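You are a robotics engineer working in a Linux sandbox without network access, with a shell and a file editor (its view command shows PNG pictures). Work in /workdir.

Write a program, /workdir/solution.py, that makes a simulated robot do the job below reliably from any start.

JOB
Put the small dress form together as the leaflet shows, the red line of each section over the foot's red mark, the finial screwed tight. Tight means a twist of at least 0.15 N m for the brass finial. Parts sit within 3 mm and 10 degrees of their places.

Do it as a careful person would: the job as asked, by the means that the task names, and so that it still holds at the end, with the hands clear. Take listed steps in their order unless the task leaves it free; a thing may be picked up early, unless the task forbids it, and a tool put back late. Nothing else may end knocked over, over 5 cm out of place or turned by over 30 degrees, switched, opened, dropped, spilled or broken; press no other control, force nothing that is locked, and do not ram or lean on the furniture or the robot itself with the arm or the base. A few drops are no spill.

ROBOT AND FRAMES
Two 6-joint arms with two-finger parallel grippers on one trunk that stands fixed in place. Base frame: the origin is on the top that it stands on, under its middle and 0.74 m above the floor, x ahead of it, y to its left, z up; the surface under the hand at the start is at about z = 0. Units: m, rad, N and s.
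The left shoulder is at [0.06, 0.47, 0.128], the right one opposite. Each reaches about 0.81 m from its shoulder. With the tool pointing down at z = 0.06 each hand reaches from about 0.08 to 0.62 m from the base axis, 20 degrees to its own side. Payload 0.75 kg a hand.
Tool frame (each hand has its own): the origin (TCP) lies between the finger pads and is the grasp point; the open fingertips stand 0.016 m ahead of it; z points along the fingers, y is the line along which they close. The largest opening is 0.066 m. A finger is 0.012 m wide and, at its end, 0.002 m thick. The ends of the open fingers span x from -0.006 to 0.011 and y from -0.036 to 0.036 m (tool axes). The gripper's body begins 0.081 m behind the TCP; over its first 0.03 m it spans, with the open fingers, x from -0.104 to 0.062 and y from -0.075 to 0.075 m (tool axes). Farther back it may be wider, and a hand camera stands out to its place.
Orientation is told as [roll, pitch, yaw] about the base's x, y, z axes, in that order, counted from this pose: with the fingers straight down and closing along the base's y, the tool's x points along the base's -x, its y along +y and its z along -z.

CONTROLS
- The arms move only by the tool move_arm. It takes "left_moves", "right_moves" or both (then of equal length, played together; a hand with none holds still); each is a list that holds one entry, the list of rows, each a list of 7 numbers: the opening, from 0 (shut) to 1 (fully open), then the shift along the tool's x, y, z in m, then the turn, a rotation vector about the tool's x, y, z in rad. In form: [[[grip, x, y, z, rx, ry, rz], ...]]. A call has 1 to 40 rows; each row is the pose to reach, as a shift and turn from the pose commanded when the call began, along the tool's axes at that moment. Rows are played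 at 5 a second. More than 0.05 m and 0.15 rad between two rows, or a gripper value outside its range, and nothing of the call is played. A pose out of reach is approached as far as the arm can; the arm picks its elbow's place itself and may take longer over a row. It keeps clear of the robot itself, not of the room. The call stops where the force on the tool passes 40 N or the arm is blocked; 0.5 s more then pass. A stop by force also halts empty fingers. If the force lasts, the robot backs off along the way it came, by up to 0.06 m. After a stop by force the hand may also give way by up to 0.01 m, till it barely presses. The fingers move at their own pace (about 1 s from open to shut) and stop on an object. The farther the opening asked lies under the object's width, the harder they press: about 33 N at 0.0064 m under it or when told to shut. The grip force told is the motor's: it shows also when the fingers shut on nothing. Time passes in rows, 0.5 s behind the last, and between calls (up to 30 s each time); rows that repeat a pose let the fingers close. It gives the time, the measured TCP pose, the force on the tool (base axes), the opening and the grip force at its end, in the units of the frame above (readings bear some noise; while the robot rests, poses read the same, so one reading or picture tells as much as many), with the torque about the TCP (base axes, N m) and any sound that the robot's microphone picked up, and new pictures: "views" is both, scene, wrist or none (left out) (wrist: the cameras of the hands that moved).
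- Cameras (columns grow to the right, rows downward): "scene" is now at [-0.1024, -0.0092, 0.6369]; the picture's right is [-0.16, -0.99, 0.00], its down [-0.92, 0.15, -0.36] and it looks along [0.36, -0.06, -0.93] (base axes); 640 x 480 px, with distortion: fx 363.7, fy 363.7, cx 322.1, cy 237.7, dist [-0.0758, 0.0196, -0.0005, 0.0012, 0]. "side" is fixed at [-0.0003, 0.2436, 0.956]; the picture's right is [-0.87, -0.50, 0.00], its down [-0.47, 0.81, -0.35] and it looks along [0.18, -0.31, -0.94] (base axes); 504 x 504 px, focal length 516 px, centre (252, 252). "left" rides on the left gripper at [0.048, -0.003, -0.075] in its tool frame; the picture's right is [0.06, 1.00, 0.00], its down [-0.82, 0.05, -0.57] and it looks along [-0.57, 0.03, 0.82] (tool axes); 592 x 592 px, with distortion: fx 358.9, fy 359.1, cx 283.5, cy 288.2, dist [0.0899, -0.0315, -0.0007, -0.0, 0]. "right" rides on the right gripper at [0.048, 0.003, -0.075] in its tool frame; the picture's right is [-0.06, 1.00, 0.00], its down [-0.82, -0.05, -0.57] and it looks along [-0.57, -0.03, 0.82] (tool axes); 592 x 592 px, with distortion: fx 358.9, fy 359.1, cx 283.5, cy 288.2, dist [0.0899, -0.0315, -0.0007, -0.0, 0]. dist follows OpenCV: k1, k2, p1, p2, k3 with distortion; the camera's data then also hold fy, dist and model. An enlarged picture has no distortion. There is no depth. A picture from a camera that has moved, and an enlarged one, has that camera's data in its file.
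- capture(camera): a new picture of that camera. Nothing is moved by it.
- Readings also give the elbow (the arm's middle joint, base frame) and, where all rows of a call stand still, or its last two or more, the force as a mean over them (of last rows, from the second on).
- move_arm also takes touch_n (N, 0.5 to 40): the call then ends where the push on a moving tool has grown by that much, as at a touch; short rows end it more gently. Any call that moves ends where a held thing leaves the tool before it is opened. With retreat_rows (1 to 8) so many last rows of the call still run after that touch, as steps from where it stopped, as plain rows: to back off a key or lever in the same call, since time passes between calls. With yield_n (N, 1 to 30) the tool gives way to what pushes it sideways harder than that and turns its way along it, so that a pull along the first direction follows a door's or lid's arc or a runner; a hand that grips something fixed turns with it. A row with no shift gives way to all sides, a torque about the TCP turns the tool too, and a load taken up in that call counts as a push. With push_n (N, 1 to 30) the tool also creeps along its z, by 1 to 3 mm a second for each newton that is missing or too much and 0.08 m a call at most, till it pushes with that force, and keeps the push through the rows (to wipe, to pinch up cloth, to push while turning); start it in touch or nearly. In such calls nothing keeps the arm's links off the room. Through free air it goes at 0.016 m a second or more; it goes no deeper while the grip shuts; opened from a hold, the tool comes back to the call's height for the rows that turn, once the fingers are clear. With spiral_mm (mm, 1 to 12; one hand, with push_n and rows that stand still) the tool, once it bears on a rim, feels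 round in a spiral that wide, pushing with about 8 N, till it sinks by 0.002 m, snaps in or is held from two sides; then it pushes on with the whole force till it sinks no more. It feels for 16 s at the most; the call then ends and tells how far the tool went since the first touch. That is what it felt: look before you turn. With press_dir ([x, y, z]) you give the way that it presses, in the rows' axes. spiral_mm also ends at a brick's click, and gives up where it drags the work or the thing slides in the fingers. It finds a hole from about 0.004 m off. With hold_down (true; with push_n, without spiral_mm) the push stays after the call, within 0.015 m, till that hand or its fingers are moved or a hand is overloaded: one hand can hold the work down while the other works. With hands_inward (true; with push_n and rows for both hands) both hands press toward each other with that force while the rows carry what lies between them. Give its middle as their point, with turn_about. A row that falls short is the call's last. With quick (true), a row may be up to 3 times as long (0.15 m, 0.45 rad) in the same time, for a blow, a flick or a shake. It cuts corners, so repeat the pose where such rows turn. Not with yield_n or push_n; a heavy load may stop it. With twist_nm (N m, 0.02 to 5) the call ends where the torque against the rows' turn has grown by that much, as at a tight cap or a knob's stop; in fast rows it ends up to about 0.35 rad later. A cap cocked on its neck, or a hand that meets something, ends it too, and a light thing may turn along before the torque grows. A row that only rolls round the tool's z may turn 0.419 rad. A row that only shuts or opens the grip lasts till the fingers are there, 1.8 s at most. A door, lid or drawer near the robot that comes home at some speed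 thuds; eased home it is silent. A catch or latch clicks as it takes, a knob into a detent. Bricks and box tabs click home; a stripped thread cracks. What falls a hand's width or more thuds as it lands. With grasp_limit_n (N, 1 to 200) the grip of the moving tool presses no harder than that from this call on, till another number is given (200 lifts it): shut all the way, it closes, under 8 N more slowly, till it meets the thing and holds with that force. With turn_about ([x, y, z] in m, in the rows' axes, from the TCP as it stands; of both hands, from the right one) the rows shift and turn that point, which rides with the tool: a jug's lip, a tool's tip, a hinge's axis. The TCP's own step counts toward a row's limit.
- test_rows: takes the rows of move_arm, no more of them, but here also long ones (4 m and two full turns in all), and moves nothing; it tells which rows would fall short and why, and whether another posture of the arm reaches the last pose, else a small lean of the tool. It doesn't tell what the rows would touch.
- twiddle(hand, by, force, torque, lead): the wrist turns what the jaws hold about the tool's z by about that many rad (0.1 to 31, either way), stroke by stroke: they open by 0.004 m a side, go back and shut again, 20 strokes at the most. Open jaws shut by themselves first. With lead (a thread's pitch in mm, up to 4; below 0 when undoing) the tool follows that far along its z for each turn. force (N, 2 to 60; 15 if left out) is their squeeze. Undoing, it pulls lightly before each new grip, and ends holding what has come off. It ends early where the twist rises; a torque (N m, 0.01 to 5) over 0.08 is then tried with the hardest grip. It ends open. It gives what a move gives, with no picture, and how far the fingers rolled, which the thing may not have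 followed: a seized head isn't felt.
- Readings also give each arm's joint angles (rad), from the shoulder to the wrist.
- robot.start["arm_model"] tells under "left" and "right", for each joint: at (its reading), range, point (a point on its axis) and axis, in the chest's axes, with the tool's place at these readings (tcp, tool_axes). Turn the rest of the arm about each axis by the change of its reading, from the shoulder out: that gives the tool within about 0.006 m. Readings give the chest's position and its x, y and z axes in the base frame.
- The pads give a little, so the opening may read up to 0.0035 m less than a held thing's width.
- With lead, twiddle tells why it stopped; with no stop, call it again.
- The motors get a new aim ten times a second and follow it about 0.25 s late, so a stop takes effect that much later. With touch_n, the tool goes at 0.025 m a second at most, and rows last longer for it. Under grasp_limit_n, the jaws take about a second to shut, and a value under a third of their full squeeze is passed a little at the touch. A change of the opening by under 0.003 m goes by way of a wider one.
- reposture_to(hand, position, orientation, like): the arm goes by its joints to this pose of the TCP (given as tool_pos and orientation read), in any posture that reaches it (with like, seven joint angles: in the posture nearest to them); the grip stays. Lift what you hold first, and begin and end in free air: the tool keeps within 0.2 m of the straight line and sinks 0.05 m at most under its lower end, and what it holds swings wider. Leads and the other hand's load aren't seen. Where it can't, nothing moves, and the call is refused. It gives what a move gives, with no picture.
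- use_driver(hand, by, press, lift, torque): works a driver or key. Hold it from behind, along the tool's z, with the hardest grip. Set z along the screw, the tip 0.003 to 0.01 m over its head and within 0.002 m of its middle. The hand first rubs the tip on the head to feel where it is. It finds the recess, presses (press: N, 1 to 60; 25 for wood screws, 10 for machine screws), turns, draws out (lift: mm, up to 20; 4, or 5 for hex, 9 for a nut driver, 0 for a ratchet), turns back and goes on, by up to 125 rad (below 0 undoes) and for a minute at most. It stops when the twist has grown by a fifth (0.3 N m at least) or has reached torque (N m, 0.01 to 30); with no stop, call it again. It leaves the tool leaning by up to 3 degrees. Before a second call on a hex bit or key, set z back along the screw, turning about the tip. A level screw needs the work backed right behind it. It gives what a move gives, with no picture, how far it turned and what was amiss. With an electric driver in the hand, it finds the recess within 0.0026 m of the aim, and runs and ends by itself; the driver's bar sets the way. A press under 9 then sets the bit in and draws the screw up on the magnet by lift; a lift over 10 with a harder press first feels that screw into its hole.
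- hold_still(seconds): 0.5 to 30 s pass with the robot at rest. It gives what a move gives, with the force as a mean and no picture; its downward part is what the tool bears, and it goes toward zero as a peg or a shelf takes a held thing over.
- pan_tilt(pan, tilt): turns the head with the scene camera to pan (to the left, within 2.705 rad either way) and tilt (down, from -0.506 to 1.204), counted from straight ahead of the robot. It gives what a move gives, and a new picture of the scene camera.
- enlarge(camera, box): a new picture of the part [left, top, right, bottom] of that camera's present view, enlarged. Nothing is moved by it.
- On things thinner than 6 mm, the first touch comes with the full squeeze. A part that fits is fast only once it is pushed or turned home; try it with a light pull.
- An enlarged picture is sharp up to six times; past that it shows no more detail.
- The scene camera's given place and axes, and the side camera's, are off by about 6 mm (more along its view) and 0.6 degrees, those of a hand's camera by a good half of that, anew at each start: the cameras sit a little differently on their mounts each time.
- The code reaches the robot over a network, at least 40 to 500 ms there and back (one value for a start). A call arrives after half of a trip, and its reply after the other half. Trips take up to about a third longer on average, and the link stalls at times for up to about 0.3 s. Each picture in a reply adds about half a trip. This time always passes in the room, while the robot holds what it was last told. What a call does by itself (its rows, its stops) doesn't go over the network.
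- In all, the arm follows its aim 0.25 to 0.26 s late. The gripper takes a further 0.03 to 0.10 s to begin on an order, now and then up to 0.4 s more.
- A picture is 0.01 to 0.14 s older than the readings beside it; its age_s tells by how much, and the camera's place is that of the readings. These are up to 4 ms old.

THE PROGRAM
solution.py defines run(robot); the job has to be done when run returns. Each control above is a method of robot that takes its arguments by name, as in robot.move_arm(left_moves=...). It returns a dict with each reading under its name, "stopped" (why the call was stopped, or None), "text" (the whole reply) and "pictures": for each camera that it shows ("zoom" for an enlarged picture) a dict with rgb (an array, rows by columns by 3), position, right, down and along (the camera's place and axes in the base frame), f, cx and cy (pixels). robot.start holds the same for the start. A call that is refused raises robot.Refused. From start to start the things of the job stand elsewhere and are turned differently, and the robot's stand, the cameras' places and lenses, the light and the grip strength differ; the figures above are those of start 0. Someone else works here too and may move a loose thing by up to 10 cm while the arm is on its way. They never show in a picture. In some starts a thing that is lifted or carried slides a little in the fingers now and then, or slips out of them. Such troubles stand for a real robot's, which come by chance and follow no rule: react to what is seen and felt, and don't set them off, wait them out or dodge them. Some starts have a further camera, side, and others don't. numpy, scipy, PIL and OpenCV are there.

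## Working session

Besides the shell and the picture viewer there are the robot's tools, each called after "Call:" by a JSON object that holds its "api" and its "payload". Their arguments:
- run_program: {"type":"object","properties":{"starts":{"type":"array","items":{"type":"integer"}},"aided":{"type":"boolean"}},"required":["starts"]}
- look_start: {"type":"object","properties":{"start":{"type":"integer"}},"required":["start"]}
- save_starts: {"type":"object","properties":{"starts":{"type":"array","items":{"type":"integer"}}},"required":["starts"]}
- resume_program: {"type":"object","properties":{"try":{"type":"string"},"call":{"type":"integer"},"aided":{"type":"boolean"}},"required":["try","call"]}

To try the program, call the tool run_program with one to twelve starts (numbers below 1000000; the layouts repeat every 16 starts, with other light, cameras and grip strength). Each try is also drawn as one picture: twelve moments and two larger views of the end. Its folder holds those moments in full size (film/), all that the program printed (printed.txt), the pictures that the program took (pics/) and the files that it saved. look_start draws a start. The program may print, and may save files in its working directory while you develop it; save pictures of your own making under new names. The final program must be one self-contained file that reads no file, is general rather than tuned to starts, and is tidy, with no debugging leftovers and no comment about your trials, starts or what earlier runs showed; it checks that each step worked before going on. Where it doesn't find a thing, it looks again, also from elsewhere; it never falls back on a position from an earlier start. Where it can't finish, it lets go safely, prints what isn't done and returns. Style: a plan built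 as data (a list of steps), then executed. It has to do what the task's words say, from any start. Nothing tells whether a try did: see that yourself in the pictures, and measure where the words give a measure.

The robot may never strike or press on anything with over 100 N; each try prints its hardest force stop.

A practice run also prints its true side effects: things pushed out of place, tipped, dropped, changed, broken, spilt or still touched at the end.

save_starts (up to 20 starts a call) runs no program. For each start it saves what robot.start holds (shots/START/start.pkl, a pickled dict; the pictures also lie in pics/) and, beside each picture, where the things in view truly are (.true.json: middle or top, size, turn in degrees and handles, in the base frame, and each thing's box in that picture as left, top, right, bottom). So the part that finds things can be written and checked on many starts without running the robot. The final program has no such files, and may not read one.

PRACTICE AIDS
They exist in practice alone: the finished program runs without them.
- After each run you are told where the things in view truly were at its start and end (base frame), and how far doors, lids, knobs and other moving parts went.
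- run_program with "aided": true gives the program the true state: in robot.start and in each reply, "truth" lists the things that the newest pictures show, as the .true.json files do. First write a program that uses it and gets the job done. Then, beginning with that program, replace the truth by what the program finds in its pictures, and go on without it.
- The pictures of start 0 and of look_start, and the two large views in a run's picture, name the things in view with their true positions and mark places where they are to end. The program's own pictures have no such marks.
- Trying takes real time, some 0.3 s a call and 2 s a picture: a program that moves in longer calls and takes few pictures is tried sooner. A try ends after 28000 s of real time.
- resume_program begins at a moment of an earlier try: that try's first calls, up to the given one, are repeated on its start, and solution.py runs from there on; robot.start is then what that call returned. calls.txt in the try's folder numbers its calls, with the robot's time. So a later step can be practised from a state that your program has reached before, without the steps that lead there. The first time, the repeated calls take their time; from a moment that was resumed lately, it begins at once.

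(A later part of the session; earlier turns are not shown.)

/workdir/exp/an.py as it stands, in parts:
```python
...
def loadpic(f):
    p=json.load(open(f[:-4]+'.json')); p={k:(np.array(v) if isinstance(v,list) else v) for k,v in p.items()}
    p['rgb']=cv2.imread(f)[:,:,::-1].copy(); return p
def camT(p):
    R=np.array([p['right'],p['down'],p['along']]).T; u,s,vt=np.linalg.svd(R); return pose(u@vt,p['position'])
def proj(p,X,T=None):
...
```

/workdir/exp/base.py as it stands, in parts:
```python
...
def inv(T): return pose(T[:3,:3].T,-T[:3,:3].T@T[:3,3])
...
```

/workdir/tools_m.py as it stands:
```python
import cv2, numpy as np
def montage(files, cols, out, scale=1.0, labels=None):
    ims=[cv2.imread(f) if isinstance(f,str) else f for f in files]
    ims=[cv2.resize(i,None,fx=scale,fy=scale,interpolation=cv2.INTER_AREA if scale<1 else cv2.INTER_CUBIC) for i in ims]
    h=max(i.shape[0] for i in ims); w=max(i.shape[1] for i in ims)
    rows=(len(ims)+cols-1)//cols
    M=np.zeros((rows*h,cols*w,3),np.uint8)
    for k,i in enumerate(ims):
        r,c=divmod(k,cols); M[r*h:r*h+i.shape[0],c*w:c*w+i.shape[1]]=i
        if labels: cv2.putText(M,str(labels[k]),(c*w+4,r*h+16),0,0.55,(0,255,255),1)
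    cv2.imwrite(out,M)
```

View /workdir/tmp/m0.png

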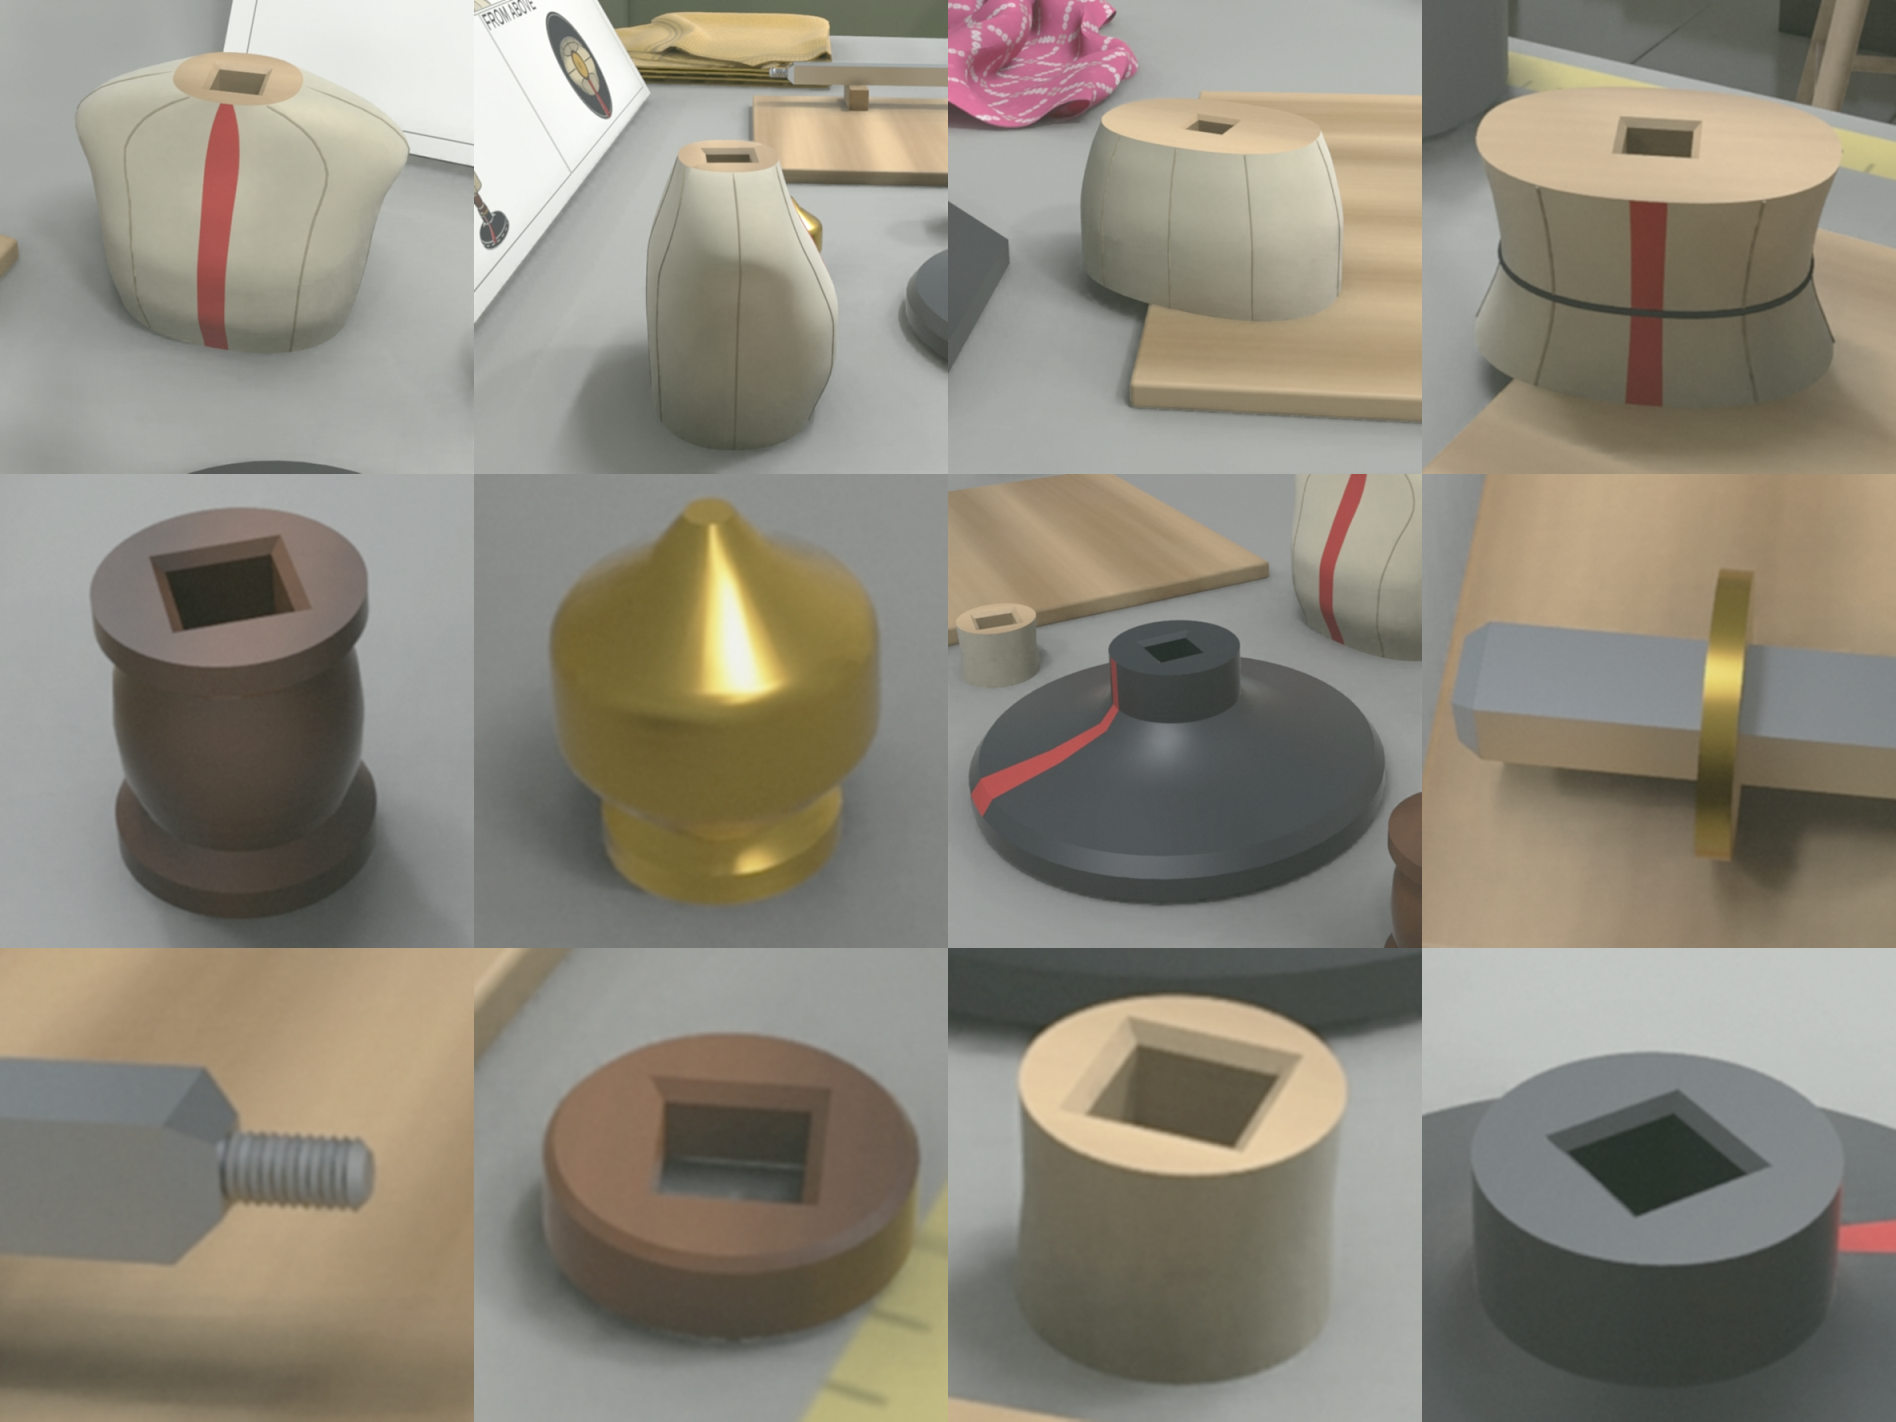

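```bash
cd /workdir; cat > src/a_head.py <<'E'
"""Assembles the small dress form as its leaflet shows."""
import itertools
from dataclasses import dataclass

import cv2
import numpy as np
from scipy.interpolate import PchipInterpolator
from scipy.spatial.transform import Rotation

MM = 0.001
DEG = np.pi / 180
UP = np.array([0.0, 0.0, 1.0])


# ---------------------------------------------------------------- geometry

def turn(vector):
    return cv2.Rodrigues(np.asarray(vector, float))[0]


def turn_of(R):
    return Rotation.from_matrix(R).as_rotvec()


def about_y(angle):
    c, s = np.cos(angle), np.sin(angle)
    return np.array([[c, 0, s], [0, 1, 0], [-s, 0, c]])


def about_z(angle):
    c, s = np.cos(angle), np.sin(angle)
    return np.array([[c, -s, 0], [s, c, 0], [0, 0, 1]])


def pose(R=None, p=(0, 0, 0)):
    T = np.eye(4)
    if R is not None:
        T[:3, :3] = R
    T[:3, 3] = p
    return T


def inverse(T):
    return pose(T[:3, :3].T, -T[:3, :3].T @ T[:3, 3])


def apply(T, points):
    return np.asarray(points) @ T[:3, :3].T + T[:3, 3]


def shifted(T, shift):
    return pose(T[:3, :3], T[:3, 3] + shift)


def nudged(T, twist):
    """T after a shift and a turn about its own origin, both in base axes."""
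    return pose(turn(twist[3:]) @ T[:3, :3], T[:3, 3] + twist[:3])


def twist_between(A, B):
    return np.r_[B[:3, 3] - A[:3, 3], turn_of(B[:3, :3] @ A[:3, :3].T)]


def norm(v):
    return np.linalg.norm(v, axis=-1)


def unit(v):
    v = np.asarray(v, float)
    return v / np.maximum(norm(v), 1e-12)[..., None]


def wrap(angle, period=2 * np.pi):
    return (angle + period / 2) % period - period / 2


def heading(v):
    return np.arctan2(v[1], v[0])


def level(angle):
    return np.array([np.cos(angle), np.sin(angle), 0.0])


def angle_between(a, b):
    return np.arccos(np.clip(unit(a) @ unit(b), -1, 1))


def swing(a, b):
    """The smallest rotation that takes direction a to direction b."""
    return turn(unit(np.cross(a, b)) * angle_between(a, b))
E
cat > src/b_shapes.py <<'E'


# ---------------------------------------------------------------- shapes

class Lathe:
    """A round or oval solid. Rings in mm: z, half width, then half depths to the front (-y) and the back."""

    def __init__(self, rings, sharp=(), power=2.0):
        rings = np.array([(list(r) + [r[1]] * 2)[:4] for r in rings], float) * MM
        breaks = sorted({0, len(rings) - 1, *sharp})
        self.power, self.skins, profile = power, [], []
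        angles = np.linspace(0, 2 * np.pi, 96, endpoint=False)
        for first, last in zip(breaks, breaks[1:]):
            part = rings[first:last + 1]
            along = np.r_[0, np.cumsum(norm(np.diff(part[:, :2], axis=0)))]
            dense = PchipInterpolator(along, part)(np.linspace(0, along[-1], int(along[-1] / MM) + 3))
            points = self.surface(dense, angles)
            around = np.roll(points, -1, 1) - np.roll(points, 1, 1)
            self.skins.append((points, unit(np.cross(around, np.gradient(points, axis=0))), unit(around)))
            profile.append(dense)
        self.profile = np.vstack(profile)
        below = [np.tile(-UP, (len(angles), 1))] + [skin[1][-1] for skin in self.skins]
        above = [skin[1][0] for skin in self.skins] + [np.tile(UP, (len(angles), 1))]
        rims = [(skin[0][0], skin[2][0]) for skin in self.skins] + [(self.skins[-1][0][-1], self.skins[-1][2][-1])]
        self.edges = np.vstack([np.stack([*rim, a, b], 1) for rim, a, b in zip(rims, below, above)])
        wide = self.profile.max(0)
        self.box = np.array([[-wide[1], -wide[2], rings[0, 0]], [wide[1], wide[3], rings[-1, 0]]])

    def surface(self, rings, angles):
        c, s = np.cos(angles), np.sin(angles)
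        scale = (abs(c) ** self.power + abs(s) ** self.power) ** (-1 / self.power)
        x, y = rings[:, 1:2] * c * scale, np.where(s < 0, rings[:, 2:3], rings[:, 3:4]) * s * scale
        return np.stack([x, y, rings[:, :1] + 0 * x], -1)

    def depth(self, X):
        """About how deep points lie inside; negative outside."""
        x, y, z = np.moveaxis(X, -1, 0)
        wide, front, back = (np.interp(z, self.profile[:, 0], self.profile[:, k]) for k in (1, 2, 3))
        deep = np.where(y < 0, front, back)
        radius = (abs(x / wide) ** self.power + abs(y / deep) ** self.power) ** (1 / self.power)
        return np.minimum((1 - radius) * deep, np.minimum(z - self.box[0, 2], self.box[1, 2] - z))

    def outline(self, eye):
        """Points where the smooth sides turn away from the eye, and the outline's direction there."""
        found = []
        for points, normals, _ in self.skins:
            facing = np.sum(normals * (eye - points), -1)
            for axis in (0, 1):
                beside = np.roll(facing, -1, axis)
                cross = facing * beside < 0
                if axis == 0:
                    cross[-1] = False
                t = (facing[cross] / (facing[cross] - beside[cross]))[:, None]
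                X, N = (a[cross] * (1 - t) + np.roll(a, -1, axis)[cross] * t for a in (points, normals))
                found.append(np.stack([X, unit(np.cross(N, eye - X)), N, N], 1))
        return np.vstack(found)


class Prism:
    """A solid of rectangular rings in mm: z and a half width, or z, x0, x1, y0, y1."""

    def __init__(self, rings, hollow=False):
        self.rings = np.array([r if len(r) == 5 else (r[0], -r[1], r[1], -r[1], r[1]) for r in rings], float) * MM
        corners = np.array([[(x0, y0, z), (x1, y0, z), (x1, y1, z), (x0, y1, z)] for z, x0, x1, y0, y1 in self.rings])
        around = np.roll(corners, -1, 1) - corners
        sides = unit(np.cross(around[:-1], np.diff(corners, axis=0))) * (-1 if hollow else 1)
        faces = np.concatenate([np.tile(-UP, (1, 4, 1)), sides, np.tile(UP, (1, 4, 1))])
        lines = [(corners[i, k], around[i, k], faces[i, k], faces[i + 1, k])
                 for i in range(len(corners)) for k in range(4)]
        if not hollow:
            lines += [(corners[i, k], corners[i + 1, k] - corners[i, k], sides[i, k - 1], sides[i, k])
                      for i in range(len(sides)) for k in range(4)]
        self.edges = np.array([(start + run * (j + 0.5) / n, unit(run), a, b) for start, run, a, b in lines
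                               for n in [int(np.clip(norm(run) / MM, 1, 150))] for j in range(n)])
        self.box = np.array([corners.min((0, 1)), corners.max((0, 1))])

    def side_depth(self, X):
        x, y, z = np.moveaxis(X, -1, 0)
        x0, x1, y0, y1 = (np.interp(z, self.rings[:, 0], self.rings[:, k]) for k in (1, 2, 3, 4))
        return np.minimum(np.minimum(x - x0, x1 - x), np.minimum(y - y0, y1 - y))

    def depth(self, X):
        return np.minimum(self.side_depth(X), np.minimum(X[..., 2] - self.box[0, 2], self.box[1, 2] - X[..., 2]))

    def outline(self, eye):
        return np.zeros((0, 4, 3))


class Shape:
    """Solids with perhaps a square hole along z and a red line down the front of the first solid."""

    def __init__(self, solids, hole=None, red=0.0):
        self.solids, self.hole, self.red = solids, hole, np.zeros((0, 4, 3))
        edges = [s.edges for s in solids] + ([hole.edges] if hole else [])
        if red:
            angles = -np.pi / 2 + np.array([-red, 0, red])
            band = solids[0].surface(solids[0].profile, angles)
            run = unit(np.gradient(band, axis=0))
            normal = unit(np.cross([1, 0, 0], run[:, 1]))
            left, self.red, right = (np.stack([band[:, k], run[:, k], normal, normal], 1) for k in range(3))
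            edges += [left, right]
        self.edges = np.vstack(edges)
        self.box = np.array([np.min([s.box[0] for s in solids], 0), np.max([s.box[1] for s in solids], 0)])
        self.middle = self.box.mean(0)
        self.corners = np.array(list(itertools.product(*self.box.T)))
        self.height = self.box[1, 2]

    def facing(self, eye):
        """The edges and outlines that face the eye: rows of point, direction and the normals of both faces."""
        toward = unit(eye - self.edges[:, 0])
        front = np.sum(self.edges[:, 2:] * toward[:, None], -1).max(1) > 0.05
        return np.vstack([self.edges[front]] + [s.outline(eye) for s in self.solids])

    def hides(self, X, eye, margin):
        """Which of the points lie behind this shape, grown by the margin, as seen from the eye."""
        hidden = np.zeros(len(X), bool)
        ray = eye - X + 1e-9
        steps = np.linspace(0.1, 1, 18) ** 2
        for solid in self.solids:
            ends = (solid.box + [[-margin], [margin]] - X[:, None]) / ray[:, None]
            near, far = np.maximum(ends.min(1).max(1), 0), np.minimum(ends.max(1).min(1), 1)
            rows = np.flatnonzero((far > near) & ~hidden)
            if len(rows):
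                P = X[rows, None] + ray[rows, None] * (near[rows, None] + (far - near)[rows, None] * steps)[..., None]
                depth = solid.depth(P)
                if self.hole:
                    depth = np.minimum(depth, -self.hole.side_depth(P))
                hidden[rows] = depth.max(1) > -margin
        return hidden
E
cat > src/d_fit.py <<'E'


# ---------------------------------------------------------------- fitting shapes to pictures

class Posed:
    """A pose with what is believed of it beforehand: its spread along and about the base axes."""

    def __init__(self, T, shift=0.0, tilt=0.0):
        self.T = T.copy()
        self.believe(shift, tilt)

    def believe(self, shift, tilt):
        self.prior = self.T.copy()
        spread = np.r_[np.broadcast_to(shift, 3), np.broadcast_to(tilt, 3)]
        self.free = bool(spread.any())
        self.weight = np.diag(1 / np.maximum(spread, 1e-6) ** 2)
        return self


class Body(Posed):
    def __init__(self, shape, T, shift=0.0, tilt=0.0, margin=0.3 * MM):
        super().__init__(T, shift, tilt)
        self.shape, self.margin = shape, margin

    @property
    def middle(self):
        return apply(self.T, self.shape.middle)


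def told_pose(picture):
    u, _, vt = np.linalg.svd(np.array([picture["right"], picture["down"], picture["along"]]).T)
    return pose(u @ vt, picture["position"])


class View:
    """A picture without distortion, taken from a posed camera."""

    def __init__(self, picture, camera):
        self.camera, self.f = camera, picture["f"]
        self.centre = np.array([picture["cx"], picture["cy"]]) - 0.5
        self.rgb = np.ascontiguousarray(picture["rgb"])
        if "dist" in picture:
            lens = np.array([[self.f, 0, self.centre[0]], [0, picture["fy"], self.centre[1]], [0, 0, 1]])
            pinhole = np.array([[self.f, 0, self.centre[0]], [0, self.f, self.centre[1]], [0, 0, 1]])
            maps = cv2.initUndistortRectifyMap(lens, np.array(picture["dist"]), None, pinhole,
                                               self.rgb.shape[1::-1], cv2.CV_32FC1)
            self.rgb = cv2.remap(self.rgb, *maps, cv2.INTER_CUBIC, borderMode=cv2.BORDER_REPLICATE)
        self.size = np.array(self.rgb.shape[1::-1])
        r, g, b = np.moveaxis(np.log(cv2.GaussianBlur(self.rgb.astype(np.float32), (0, 0), 0.7) + 25), -1, 0)
        self.tones = np.dstack([(r + g + b) / 3, (r - g) * 1.5, (g - b) * 1.2])
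        self.grain = 1.5 * np.median(norm(np.diff(self.tones[::4], axis=1))) + 0.002
        self.lines = {}

    @property
    def eye(self):
        return self.camera.T[:3, 3]

    def project(self, X):
        Y = apply(inverse(self.camera.T), X)
        return self.f * Y[..., :2] / np.maximum(Y[..., 2:], 1e-3) + self.centre

    def ray(self, pixel):
        flat = (np.asarray(pixel) - self.centre) / self.f
        return unit(np.concatenate([flat, np.ones_like(flat[..., :1])], -1) @ self.camera.T[:3, :3].T)

    def at_height(self, pixel, z):
        ray = self.ray(pixel)
        return self.eye + ray * (z - self.eye[2]) / ray[..., 2:]

    def inside(self, pixels, border=3):
        return np.all((pixels > border) & (pixels < self.size - 1 - border), -1)

    def sample(self, image, pixels):
        at = pixels.astype(np.float32).reshape(len(pixels), -1, 2)
        values = cv2.remap(image, at, None, cv2.INTER_LINEAR, borderMode=cv2.BORDER_REPLICATE)
        return values.reshape(pixels.shape[:-1] + image.shape[2:])

    def unhidden(self, X, body, others):
        clear = np.ones(len(X), bool)
        for other in [body] + [o for o in others if o is not body]:
            local = inverse(other.T)
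            margin = -0.12 * MM if other is body else other.margin
            clear[clear] = ~other.shape.hides(apply(local, X[clear]), apply(local, self.eye), margin)
        return clear

    def trace(self, body, others=(), spacing=5):
        """Points and directions, in the body's frame, of its edges that this picture should show."""
        rows = body.shape.facing(apply(inverse(body.T), self.eye))
        X = apply(body.T, rows[:, 0])
        pixels = self.project(X)
        along = self.project(X + rows[:, 1] @ body.T[:3, :3].T * MM) - pixels
        shown = np.flatnonzero(self.inside(pixels) & (norm(along) * norm(X - self.eye) > 0.15 * self.f * MM))
        shown = shown[self.unhidden(X[shown], body, others)]
        cells = np.c_[pixels[shown] // spacing, np.arctan2(*along[shown].T) % np.pi // (np.pi / 3)]
        return rows[shown[np.unique(cells, axis=0, return_index=True)[1]], :2]

    def lay(self, body, trace):
        """The traced points in the base frame and in the picture, and their normals in the picture."""
        X = apply(body.T, trace[:, 0])
        pixels = self.project(X)
        along = unit(self.project(X + trace[:, 1] @ body.T[:3, :3].T * 1e-4) - pixels)
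        return X, pixels, along[:, ::-1] * [1, -1]

    def edges_across(self, pixels, normals, reach):
        """The offsets and the clearness of the edges that cross each normal."""
        steps = np.arange(-reach - 2, reach + 3)
        aside = normals[:, ::-1] * [1, -1]
        places = pixels[:, None] + normals[:, None] * steps[:, None]
        strips = np.array([self.sample(self.tones, places + k * aside[:, None]) for k in (-2, 0, 2)])
        across = norm(np.gradient(strips.mean(0), axis=1))
        lengthwise = norm(strips[2] - strips[0]) / 4
        before, here, after = across[:, :-2], across[:, 1:-1], across[:, 2:]
        peak = (here > before) & (here >= after) & (here > 2 * lengthwise[:, 1:-1]) & self.inside(places[:, 1:-1], 1)
        offsets = steps[1:-1] + 0.5 * (before - after) / np.minimum(before - 2 * here + after, -1e-9)
        strength = np.maximum(here - self.grain, 0)
        return np.where(peak, offsets, 0), peak * strength / (strength + 2.5 * self.grain)

    def line_maps(self, cell):
        """For eight directions, how clearly an edge of it passes through or beside each cell of the picture."""
        if cell not in self.lines:
            gx, gy = (cv2.Sobel(self.tones, cv2.CV_32F, *k, scale=1 / 8) for k in ((1, 0), (0, 1)))
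            double = np.sum(gx * gx - gy * gy, -1) + 2j * np.sum(gx * gy, -1)
            strength = np.maximum(np.sqrt(abs(double)) - 1.5 * self.grain, 0)
            strength, angle = strength / (strength + 3 * self.grain), np.angle(double)
            square = np.ones((cell, cell), np.uint8)
            maps = [cv2.dilate((strength * np.clip(3 * np.cos(angle - k * np.pi / 4) - 1.8, 0, 1)).astype(np.float32),
                               square)[cell // 2::cell, cell // 2::cell] for k in range(8)]
            self.lines[cell] = np.array([cv2.GaussianBlur(m, (0, 0), 0.6) for m in maps])
        return self.lines[cell]

    def best_shift(self, pixels, normals, reach, cell=3):
        """The shift in the picture, up to the reach, that lays the most points on edges, and its score."""
        maps = self.line_maps(cell)
        n = max(1, int(reach / cell))
        keep = slice(None, None, len(pixels) // 250 + 1)
        kinds = np.round(np.arctan2(normals[keep, 1], normals[keep, 0]) * 8 / np.pi).astype(int) % 8
        spots = np.clip((pixels[keep] + 0.5) // cell, 0, np.array(maps.shape[:0:-1]) - 1).astype(int)
        padded = np.pad(maps, ((0, 0), (n, n), (n, n)))
        score = sum(padded[k, y:y + 2 * n + 1, x:x + 2 * n + 1] for k, (x, y) in zip(kinds, spots)) / len(spots)
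        gy, gx = np.mgrid[-n:n + 1, -n:n + 1]
        best = np.argmax(score * (1 - 0.1 * (gx ** 2 + gy ** 2) / n ** 2))
        return np.array([gx.flat[best], gy.flat[best]]) * float(cell), score.flat[best]


def nearest_edges(offsets, clearness, spread):
    """For each point the likeliest edge's offset, and how much to trust it."""
    likely = clearness * np.exp(-0.5 * (offsets / spread) ** 2)
    best = likely.argmax(1)[:, None]
    trust = np.take_along_axis(likely, best, 1)[:, 0]
    return np.take_along_axis(offsets, best, 1)[:, 0], trust * trust / (likely.sum(1) + 0.05)


def edge_terms(view, body, trace, spread):
    """Misses of the traced points, their weights, and how they change with the body's and the camera's twist."""
    X, pixels, normals = view.lay(body, trace)
    misses, trust = nearest_edges(*view.edges_across(pixels, normals, int(2.5 * spread) + 1), spread)
    R = view.camera.T[:3, :3]
    Y = (X - view.eye) @ R
    slope = np.c_[normals, -np.sum(normals * Y[:, :2], 1) / Y[:, 2]] * view.f / Y[:, 2:] @ R.T
    by_body = np.c_[slope, np.cross(X - body.T[:3, 3], slope)]
    by_camera = -np.c_[slope, np.cross(X - view.eye, slope)]
    noise = 0.4 + 0.15 * spread ** 2 + (0.15 * MM * view.f / Y[:, 2]) ** 2
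    return misses, trust / noise * min(1, 60 / len(X)), by_body, by_camera


def fit(views, bodies, others=(), spreads=(8, 5, 3, 2, 1.3, 1.3)):
    """Moves the free bodies and cameras till the bodies' edges lie on those of the pictures.

    Leaves each free pose its covariance, and each body the share of its edges found in each view.
    """
    free = [p for p in dict.fromkeys([*bodies, *(v.camera for v in views)]) if p.free]
    slots = {p: slice(6 * k, 6 * k + 6) for k, p in enumerate(free)}
    everything = [*bodies, *others]
    for round_, spread in enumerate(spreads):
        if round_ % 2 == 0:
            traces = {(v, b): t for v in views for b in bodies for t in [v.trace(b, everything)] if len(t) > 5}
        for _ in range(2):
            H, g = np.zeros((6 * len(free), 6 * len(free))), np.zeros(6 * len(free))
            for p, slot in slots.items():
                H[slot, slot] += p.weight
                g[slot] += p.weight @ twist_between(p.T, p.prior)
            for (view, body), trace in traces.items():
                misses, weights, by_body, by_camera = edge_terms(view, body, trace, spread)
                J = np.zeros((len(misses), len(g)))
                for p, columns in ((body, by_body), (view.camera, by_camera)):
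                    if p in slots:
                        J[:, slots[p]] = columns
                H += J.T * weights @ J
                g += J.T * weights @ misses
            covariance = np.linalg.inv(H)
            for p, slot in slots.items():
                p.T = nudged(p.T, (covariance @ g)[slot])
                p.covariance = covariance[slot, slot]
    for body in bodies:
        body.found = [found_share(v, body, traces[v, body]) if (v, body) in traces else (0.0, 0) for v in views]


def found_share(view, body, trace):
    """The share of the traced points that lie on an edge, and their number."""
    _, pixels, normals = view.lay(body, trace)
    offsets, clearness = view.edges_across(pixels, normals, 3)
    slack = 0.8 + 0.2 * MM * view.f / norm(body.middle - view.eye)
    return float(np.mean(np.minimum(2 * clearness * (abs(offsets) < slack), 1).max(1))), len(trace)


def slide_onto(view, bodies, reach, others=(), moved=None):
    """Slides the bodies across the view (or turns its camera) to where their edges fit best; gives the score."""
    laid = [view.lay(b, t) for b in bodies for t in [view.trace(b, [*bodies, *others])] if len(t) > 5]
    if not laid:
        return 0.0
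    X, pixels, normals = (np.vstack(column) for column in zip(*laid))
    middle = X.mean(0)
    distance = norm(middle - view.eye)
    scale = view.f / distance
    shift, score = view.best_shift(pixels, normals, reach * scale, int(np.clip(round(scale * 0.9 * MM), 2, 6)))
    ray = view.ray(view.project(middle) + shift)
    if moved is view.camera:
        moved.T[:3, :3] = swing(ray, middle - view.eye) @ moved.T[:3, :3]
    else:
        for body in bodies:
            body.T = shifted(body.T, view.eye + ray * distance - middle)
    return score
E
cat > exp/shapes0.py <<'E'
def through(h,w=6.3,c=1.3): return Prism([(0,w+c),(c,w),(h-c,w),(h,w+c)],True)
P0=dict(
 foot=dict(rings=[(0,58),(6,58),(10,54),(16,36),(22,21),(26,17),(40,17)],sharp=(1,2,5),red=.1),
 column=dict(rings=[(0,16),(4,16),(6,11.5),(12,13.6),(18,14.5),(24,13.6),(30,11.5),(32,16),(36,16)],sharp=(1,2,6,7)),
 hip=dict(rings=[(0,42,26,27),(10,43,26.5,28.5),(20,42.5,26.5,28.5),(30,41,25.5,27),(40,38,24.5,25),(50,35,23,23)],red=.08,power=2.2),
 waist=dict(rings=[(0,35,23,23),(9,31.5,21,21),(19,30,20,20),(30,31,21.5,21),(42,33.5,25,23)],red=.08,power=2.2),
 bust=dict(rings=[(0,33.5,25,23),(10,36,28,24),(22,38,30,24),(34,39,28,24),(45,41,24,23),(53,44.5,20,20),(58,45,18,18),(63,38,16,16),(67,27,14.5,14.5),(71,17,13,13)],red=.08,power=2.2),
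 neck=dict(rings=[(0,13.5,13,13),(10,12.8,12.3,12.3),(20,13,12.5,12.5)]),
 plate=dict(rings=[(0,15),(1,16),(8,16),(9,15)],sharp=(1,2)),
 finial=dict(rings=[(0,10),(3,10),(5.5,7.5),(9,11),(13,13.5),(17,13.3),(20,10.5),(23,6),(26,3.8),(30,2)],sharp=(1,2)),
)
def build(n,P):
    L=Lathe(P['rings'],P.get('sharp',()),P.get('power',2.)); h=P['rings'][-1][0]; w,c=P.get('hole',(6.3,1.3))
    hole=None if n=='finial' else (Prism([(12,w),(h-c,w),(h,w+c)],True) if n=='foot' else through(h,w,c))
    return Shape([L],hole,P.get('red',0))
def build_pole(p):
    t,w,e,c0,c1,top,sh,sw,sr=p
    return Shape([Prism([(0,e),(t,w),(top,w),(sh,sw)]),Lathe([(c0,17),(c1,17)]),Lathe([(sh,sr),(272.3,sr)])])
POLE0=[2,6,4.5,25,28,259,263,3,2.5]
SB=Shape([Prism([(0,-95,95,-135,135),(8,-95,95,-135,135)])])
PB=Shape([Prism([(0,-85,85,-145,145),(8,-85,85,-145,145)])])
TN={'foot':'iron foot','pole':'square pole','column':'wooden column','hip':'hip section','waist':'waist section','bust':'bust section','neck':'neck piece','plate':'neck plate','finial':'brass finial','sb':'section board','pb':'pole board'}
def true_pose(n,t,shape):
    if n=='pole': R=about_z(t['yaw']*DEG)@turn([np.pi/2,0,0]); return pose(R,np.array(t['centre'])-R@[0,0,.1365])
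    R=about_z(t['yaw']*DEG); p=np.array(t['centre'])-R@(shape.middle*[1,1,0]); p[2]=t['foot_top_z'][0]; return pose(R,p)
def draw(view,bodies,others=(),s=1,gamma=.7):
    im=(255*(view.rgb[:,:,::-1]/255.)**gamma).astype(np.uint8)
    if s!=1: im=cv2.resize(im,None,fx=s,fy=s,interpolation=cv2.INTER_CUBIC)
    for b in bodies:
        t=view.trace(b,[*bodies,*others])
        if len(t):
            X,px,nr=view.lay(b,t); o,c=view.edges_across(px,nr,3); ok=((abs(o)<1.5)*c).max(1)>.2
            for p,k in zip(px,ok): cv2.circle(im,tuple(np.round(((p+.5)*s-.5)*8).astype(int).tolist()),6,(0,255,0) if k else (255,0,255),-1,cv2.LINE_AA,3)
    return im
E
cat > exp/cal1.py <<'E'
import sys; sys.path.insert(0,'/workdir/exp')
import an, pickle, glob, time
for f in ('src/a_head.py','src/b_shapes.py','src/d_fit.py','exp/shapes0.py'): exec(open('/workdir/'+f).read())
D='/workdir/runs/005_start7/'
L=pickle.load(open(D+'log.pkl','rb'))
files=sorted(glob.glob(D+'pics/*.png'))[4:]; k=0; shots=[]
for e in L:
    for c in e['pics']:
        shots.append((e,c,an.loadpic(files[k]))); k+=1
tr={t['name']:t for t in L[2]['truth']}
shapes={n:build(n,p) for n,p in P0.items()}; shapes.update(pole=build_pole(POLE0),sb=SB,pb=PB)
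B={n:Body(s,true_pose(n,tr[TN[n]],s)) for n,s in shapes.items()}
cams={}; views=[]
for e,c,p in shots:
    name=e['args'].get('camera',c)
    if name=='scene': key='scene'
    elif c!='zoom': key=(name,e['n'])
    if key not in cams: cams[key]=Posed(told_pose(p),.015,.06); cams[key].e=e; cams[key].told=told_pose(p)
    v=View(p,cams[key]); v.key=key; v.zoom=c=='zoom'; views.append(v)
E
python3 - <<'E'
exec(open('/workdir/exp/cal1.py').read())
ims=[]; t0=time.time()
for key,cam in cams.items():
    vs=[v for v in views if v.key==key]; w=vs[0]; bs=list(B.values()); best=None
    for roll in ((0,) if key=='scene' else (-.06,-.03,0,.03,.06)):
        cam.T=cam.told@pose(about_z(roll))
        slide_onto(w,bs,.035,moved=cam); fit([w],bs,spreads=(8,6,4,3,2,1.3))
        sc=sum(b.found[0][0]*b.found[0][1] for b in bs)
        if best is None or sc>best[0]: best=(sc,cam.T.copy(),sum(b.found[0][1] for b in bs))
    cam.T=best[1]; fit(vs,bs,spreads=(4,3,2,2))
    d=twist_between(cam.told,cam.T); R=cam.told[:3,:3]
    print(key,'%.2f'%(best[0]/best[2]),(d[:3]*1000).round(1),(d[3:]/DEG).round(2),(R.T@d[3:]/DEG).round(2))
    ims.append(draw(vs[-1],bs))
print(time.time()-t0)
pickle.dump({k:c.T for k,c in cams.items()},open('tmp/cams.pkl','wb'))
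an.montage(ims,8,'tmp/m0.png',.42)
E
```

```text
scene 0.64 [-4.4  8.1  6.2] [ 0.25  0.07 -0.6 ] [-0.05  0.    0.65]
('left', 14) 0.41 [ 0.1 10.1  0.4] [ 2.33  2.4  -1.65] [ 2.17 -1.01  2.87]
('left', 16) 0.48 [-3.6 -7.   0.4] [-2.97 -0.43 -0.86] [-1.17  0.39  2.86]
('left', 18) 0.44 [ 1.2 -4.6  0.5] [-1.51 -1.57 -0.29] [-1.77  0.13  1.3 ]
('left', 20) 0.50 [-2.8 -6.6  0.9] [-1.4  -0.7  -0.66] [-1.5  -0.54  0.58]
('left', 22) 0.47 [-2.5 -5.5  0.6] [-2.57 -0.78 -0.4 ] [-1.72  0.51  2.04]
('left', 24) 0.55 [-6.8 -6.   0.1] [-3.23  0.15 -1.07] [-0.77  0.42  3.29]
('left', 26) 0.48 [-1.3 -0.7 -1. ] [ 0.35  0.83 -1.12] [ 0.9  -1.04  0.39]
('left', 28) 0.46 [0.9 0.3 2.6] [ 1.93  4.56 -0.15] [2.71 1.53 3.85]
('left', 30) 0.43 [-1.   0.5 -0.8] [ 2.13  0.55 -1.66] [ 2.17 -1.24  1.16]
('left', 32) 0.53 [-1.2 -3.  -1.4] [-1.39  0.56 -1.61] [-1.05 -1.91  0.25]
('left', 34) 0.52 [-0.1  5.2  0.6] [-0.01  2.81 -2.11] [ 2.57 -1.41  1.94]
('left', 36) 0.48 [-3.5 -6.6  0.2] [-3.24 -0.62 -0.41] [-1.04  0.57  3.1 ]
('left', 38) 0.52 [ 0.3 -4.5  0.1] [-0.75 -3.49 -0.48] [0.39 0.62 3.52]
('left', 40) 0.45 [ 2.9 -3.9  1.8] [-0.93 -2.22  0.54] [-1.23  0.87  1.95]
('left', 42) 0.38 [-5.2 -4.4 -0.3] [-3.36 -0.01 -1.17] [-1.41  0.32  3.25]
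('left', 44) 0.42 [ 0.2  1.9 -0.9] [-0.36  1.24 -1.75] [ 0.99 -1.92  0.2 ]
('right', 48) 0.43 [ 3.3  9.5 -3.2] [-0.38  0.18 -0.81] [ 0.4  -0.78  0.24]
('right', 50) 0.48 [ 0.8  7.9 -1.3] [-1.34  1.03 -0.16] [1.57 0.07 0.66]
('right', 52) 0.50 [ 7.8  6.9 -1.6] [-0.13 -0.43 -1.21] [-0.42 -1.18  0.3 ]
('right', 54) 0.57 [ 7.5  6.6 -2.8] [-0.27 -0.38 -1.42] [-0.33 -1.41  0.33]
('right', 56) 0.54 [-3.6  3.  -5.3] [-1.2  -0.15 -1.16] [ 1.2  -0.71  0.93]
('right', 58) 0.76 [13.  -0.9 -1.1] [-0.01 -0.91 -1.29] [-0.64 -0.99  1.06]
('right', 60) 0.46 [-4.6 -7.8 -4. ] [-1.54 -0.37 -0.83] [ 0.07 -0.05  1.79]
('right', 62) 0.39 [ 0.6  7.7 -3.5] [-1.09  0.23 -0.63] [ 1.04 -0.74  0.01]
('right', 64) 0.52 [-1.1  7.8 -4. ] [-1.02  0.6  -0.37] [ 1.11 -0.22  0.52]
('right', 66) 0.47 [ 0.5  7.8 -2. ] [-0.84  0.06 -0.94] [ 0.76 -0.99  0.17]
('right', 68) 0.55 [-6.4  3.5 -3.9] [-1.26  0.12 -0.41] [ 1.08 -0.1   0.77]
('right', 70) 0.42 [-11.1   2.4  -2.1] [-1.03  1.19 -0.58] [ 0.14 -0.04  1.67]
('right', 72) 0.44 [-4.4  4.9 -1.6] [-1.07  1.6   0.33] [0.42 0.72 1.77]
('right', 74) 0.56 [ 3.   6.2 -7.1] [0.14 1.   0.82] [ 0.03 -1.25 -0.36]
('right', 76) 0.40 [ 4.3 10.  -4. ] [-0.67 -0.18 -0.93] [ 0.39 -1.09 -0.06]
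55.104312896728516
```

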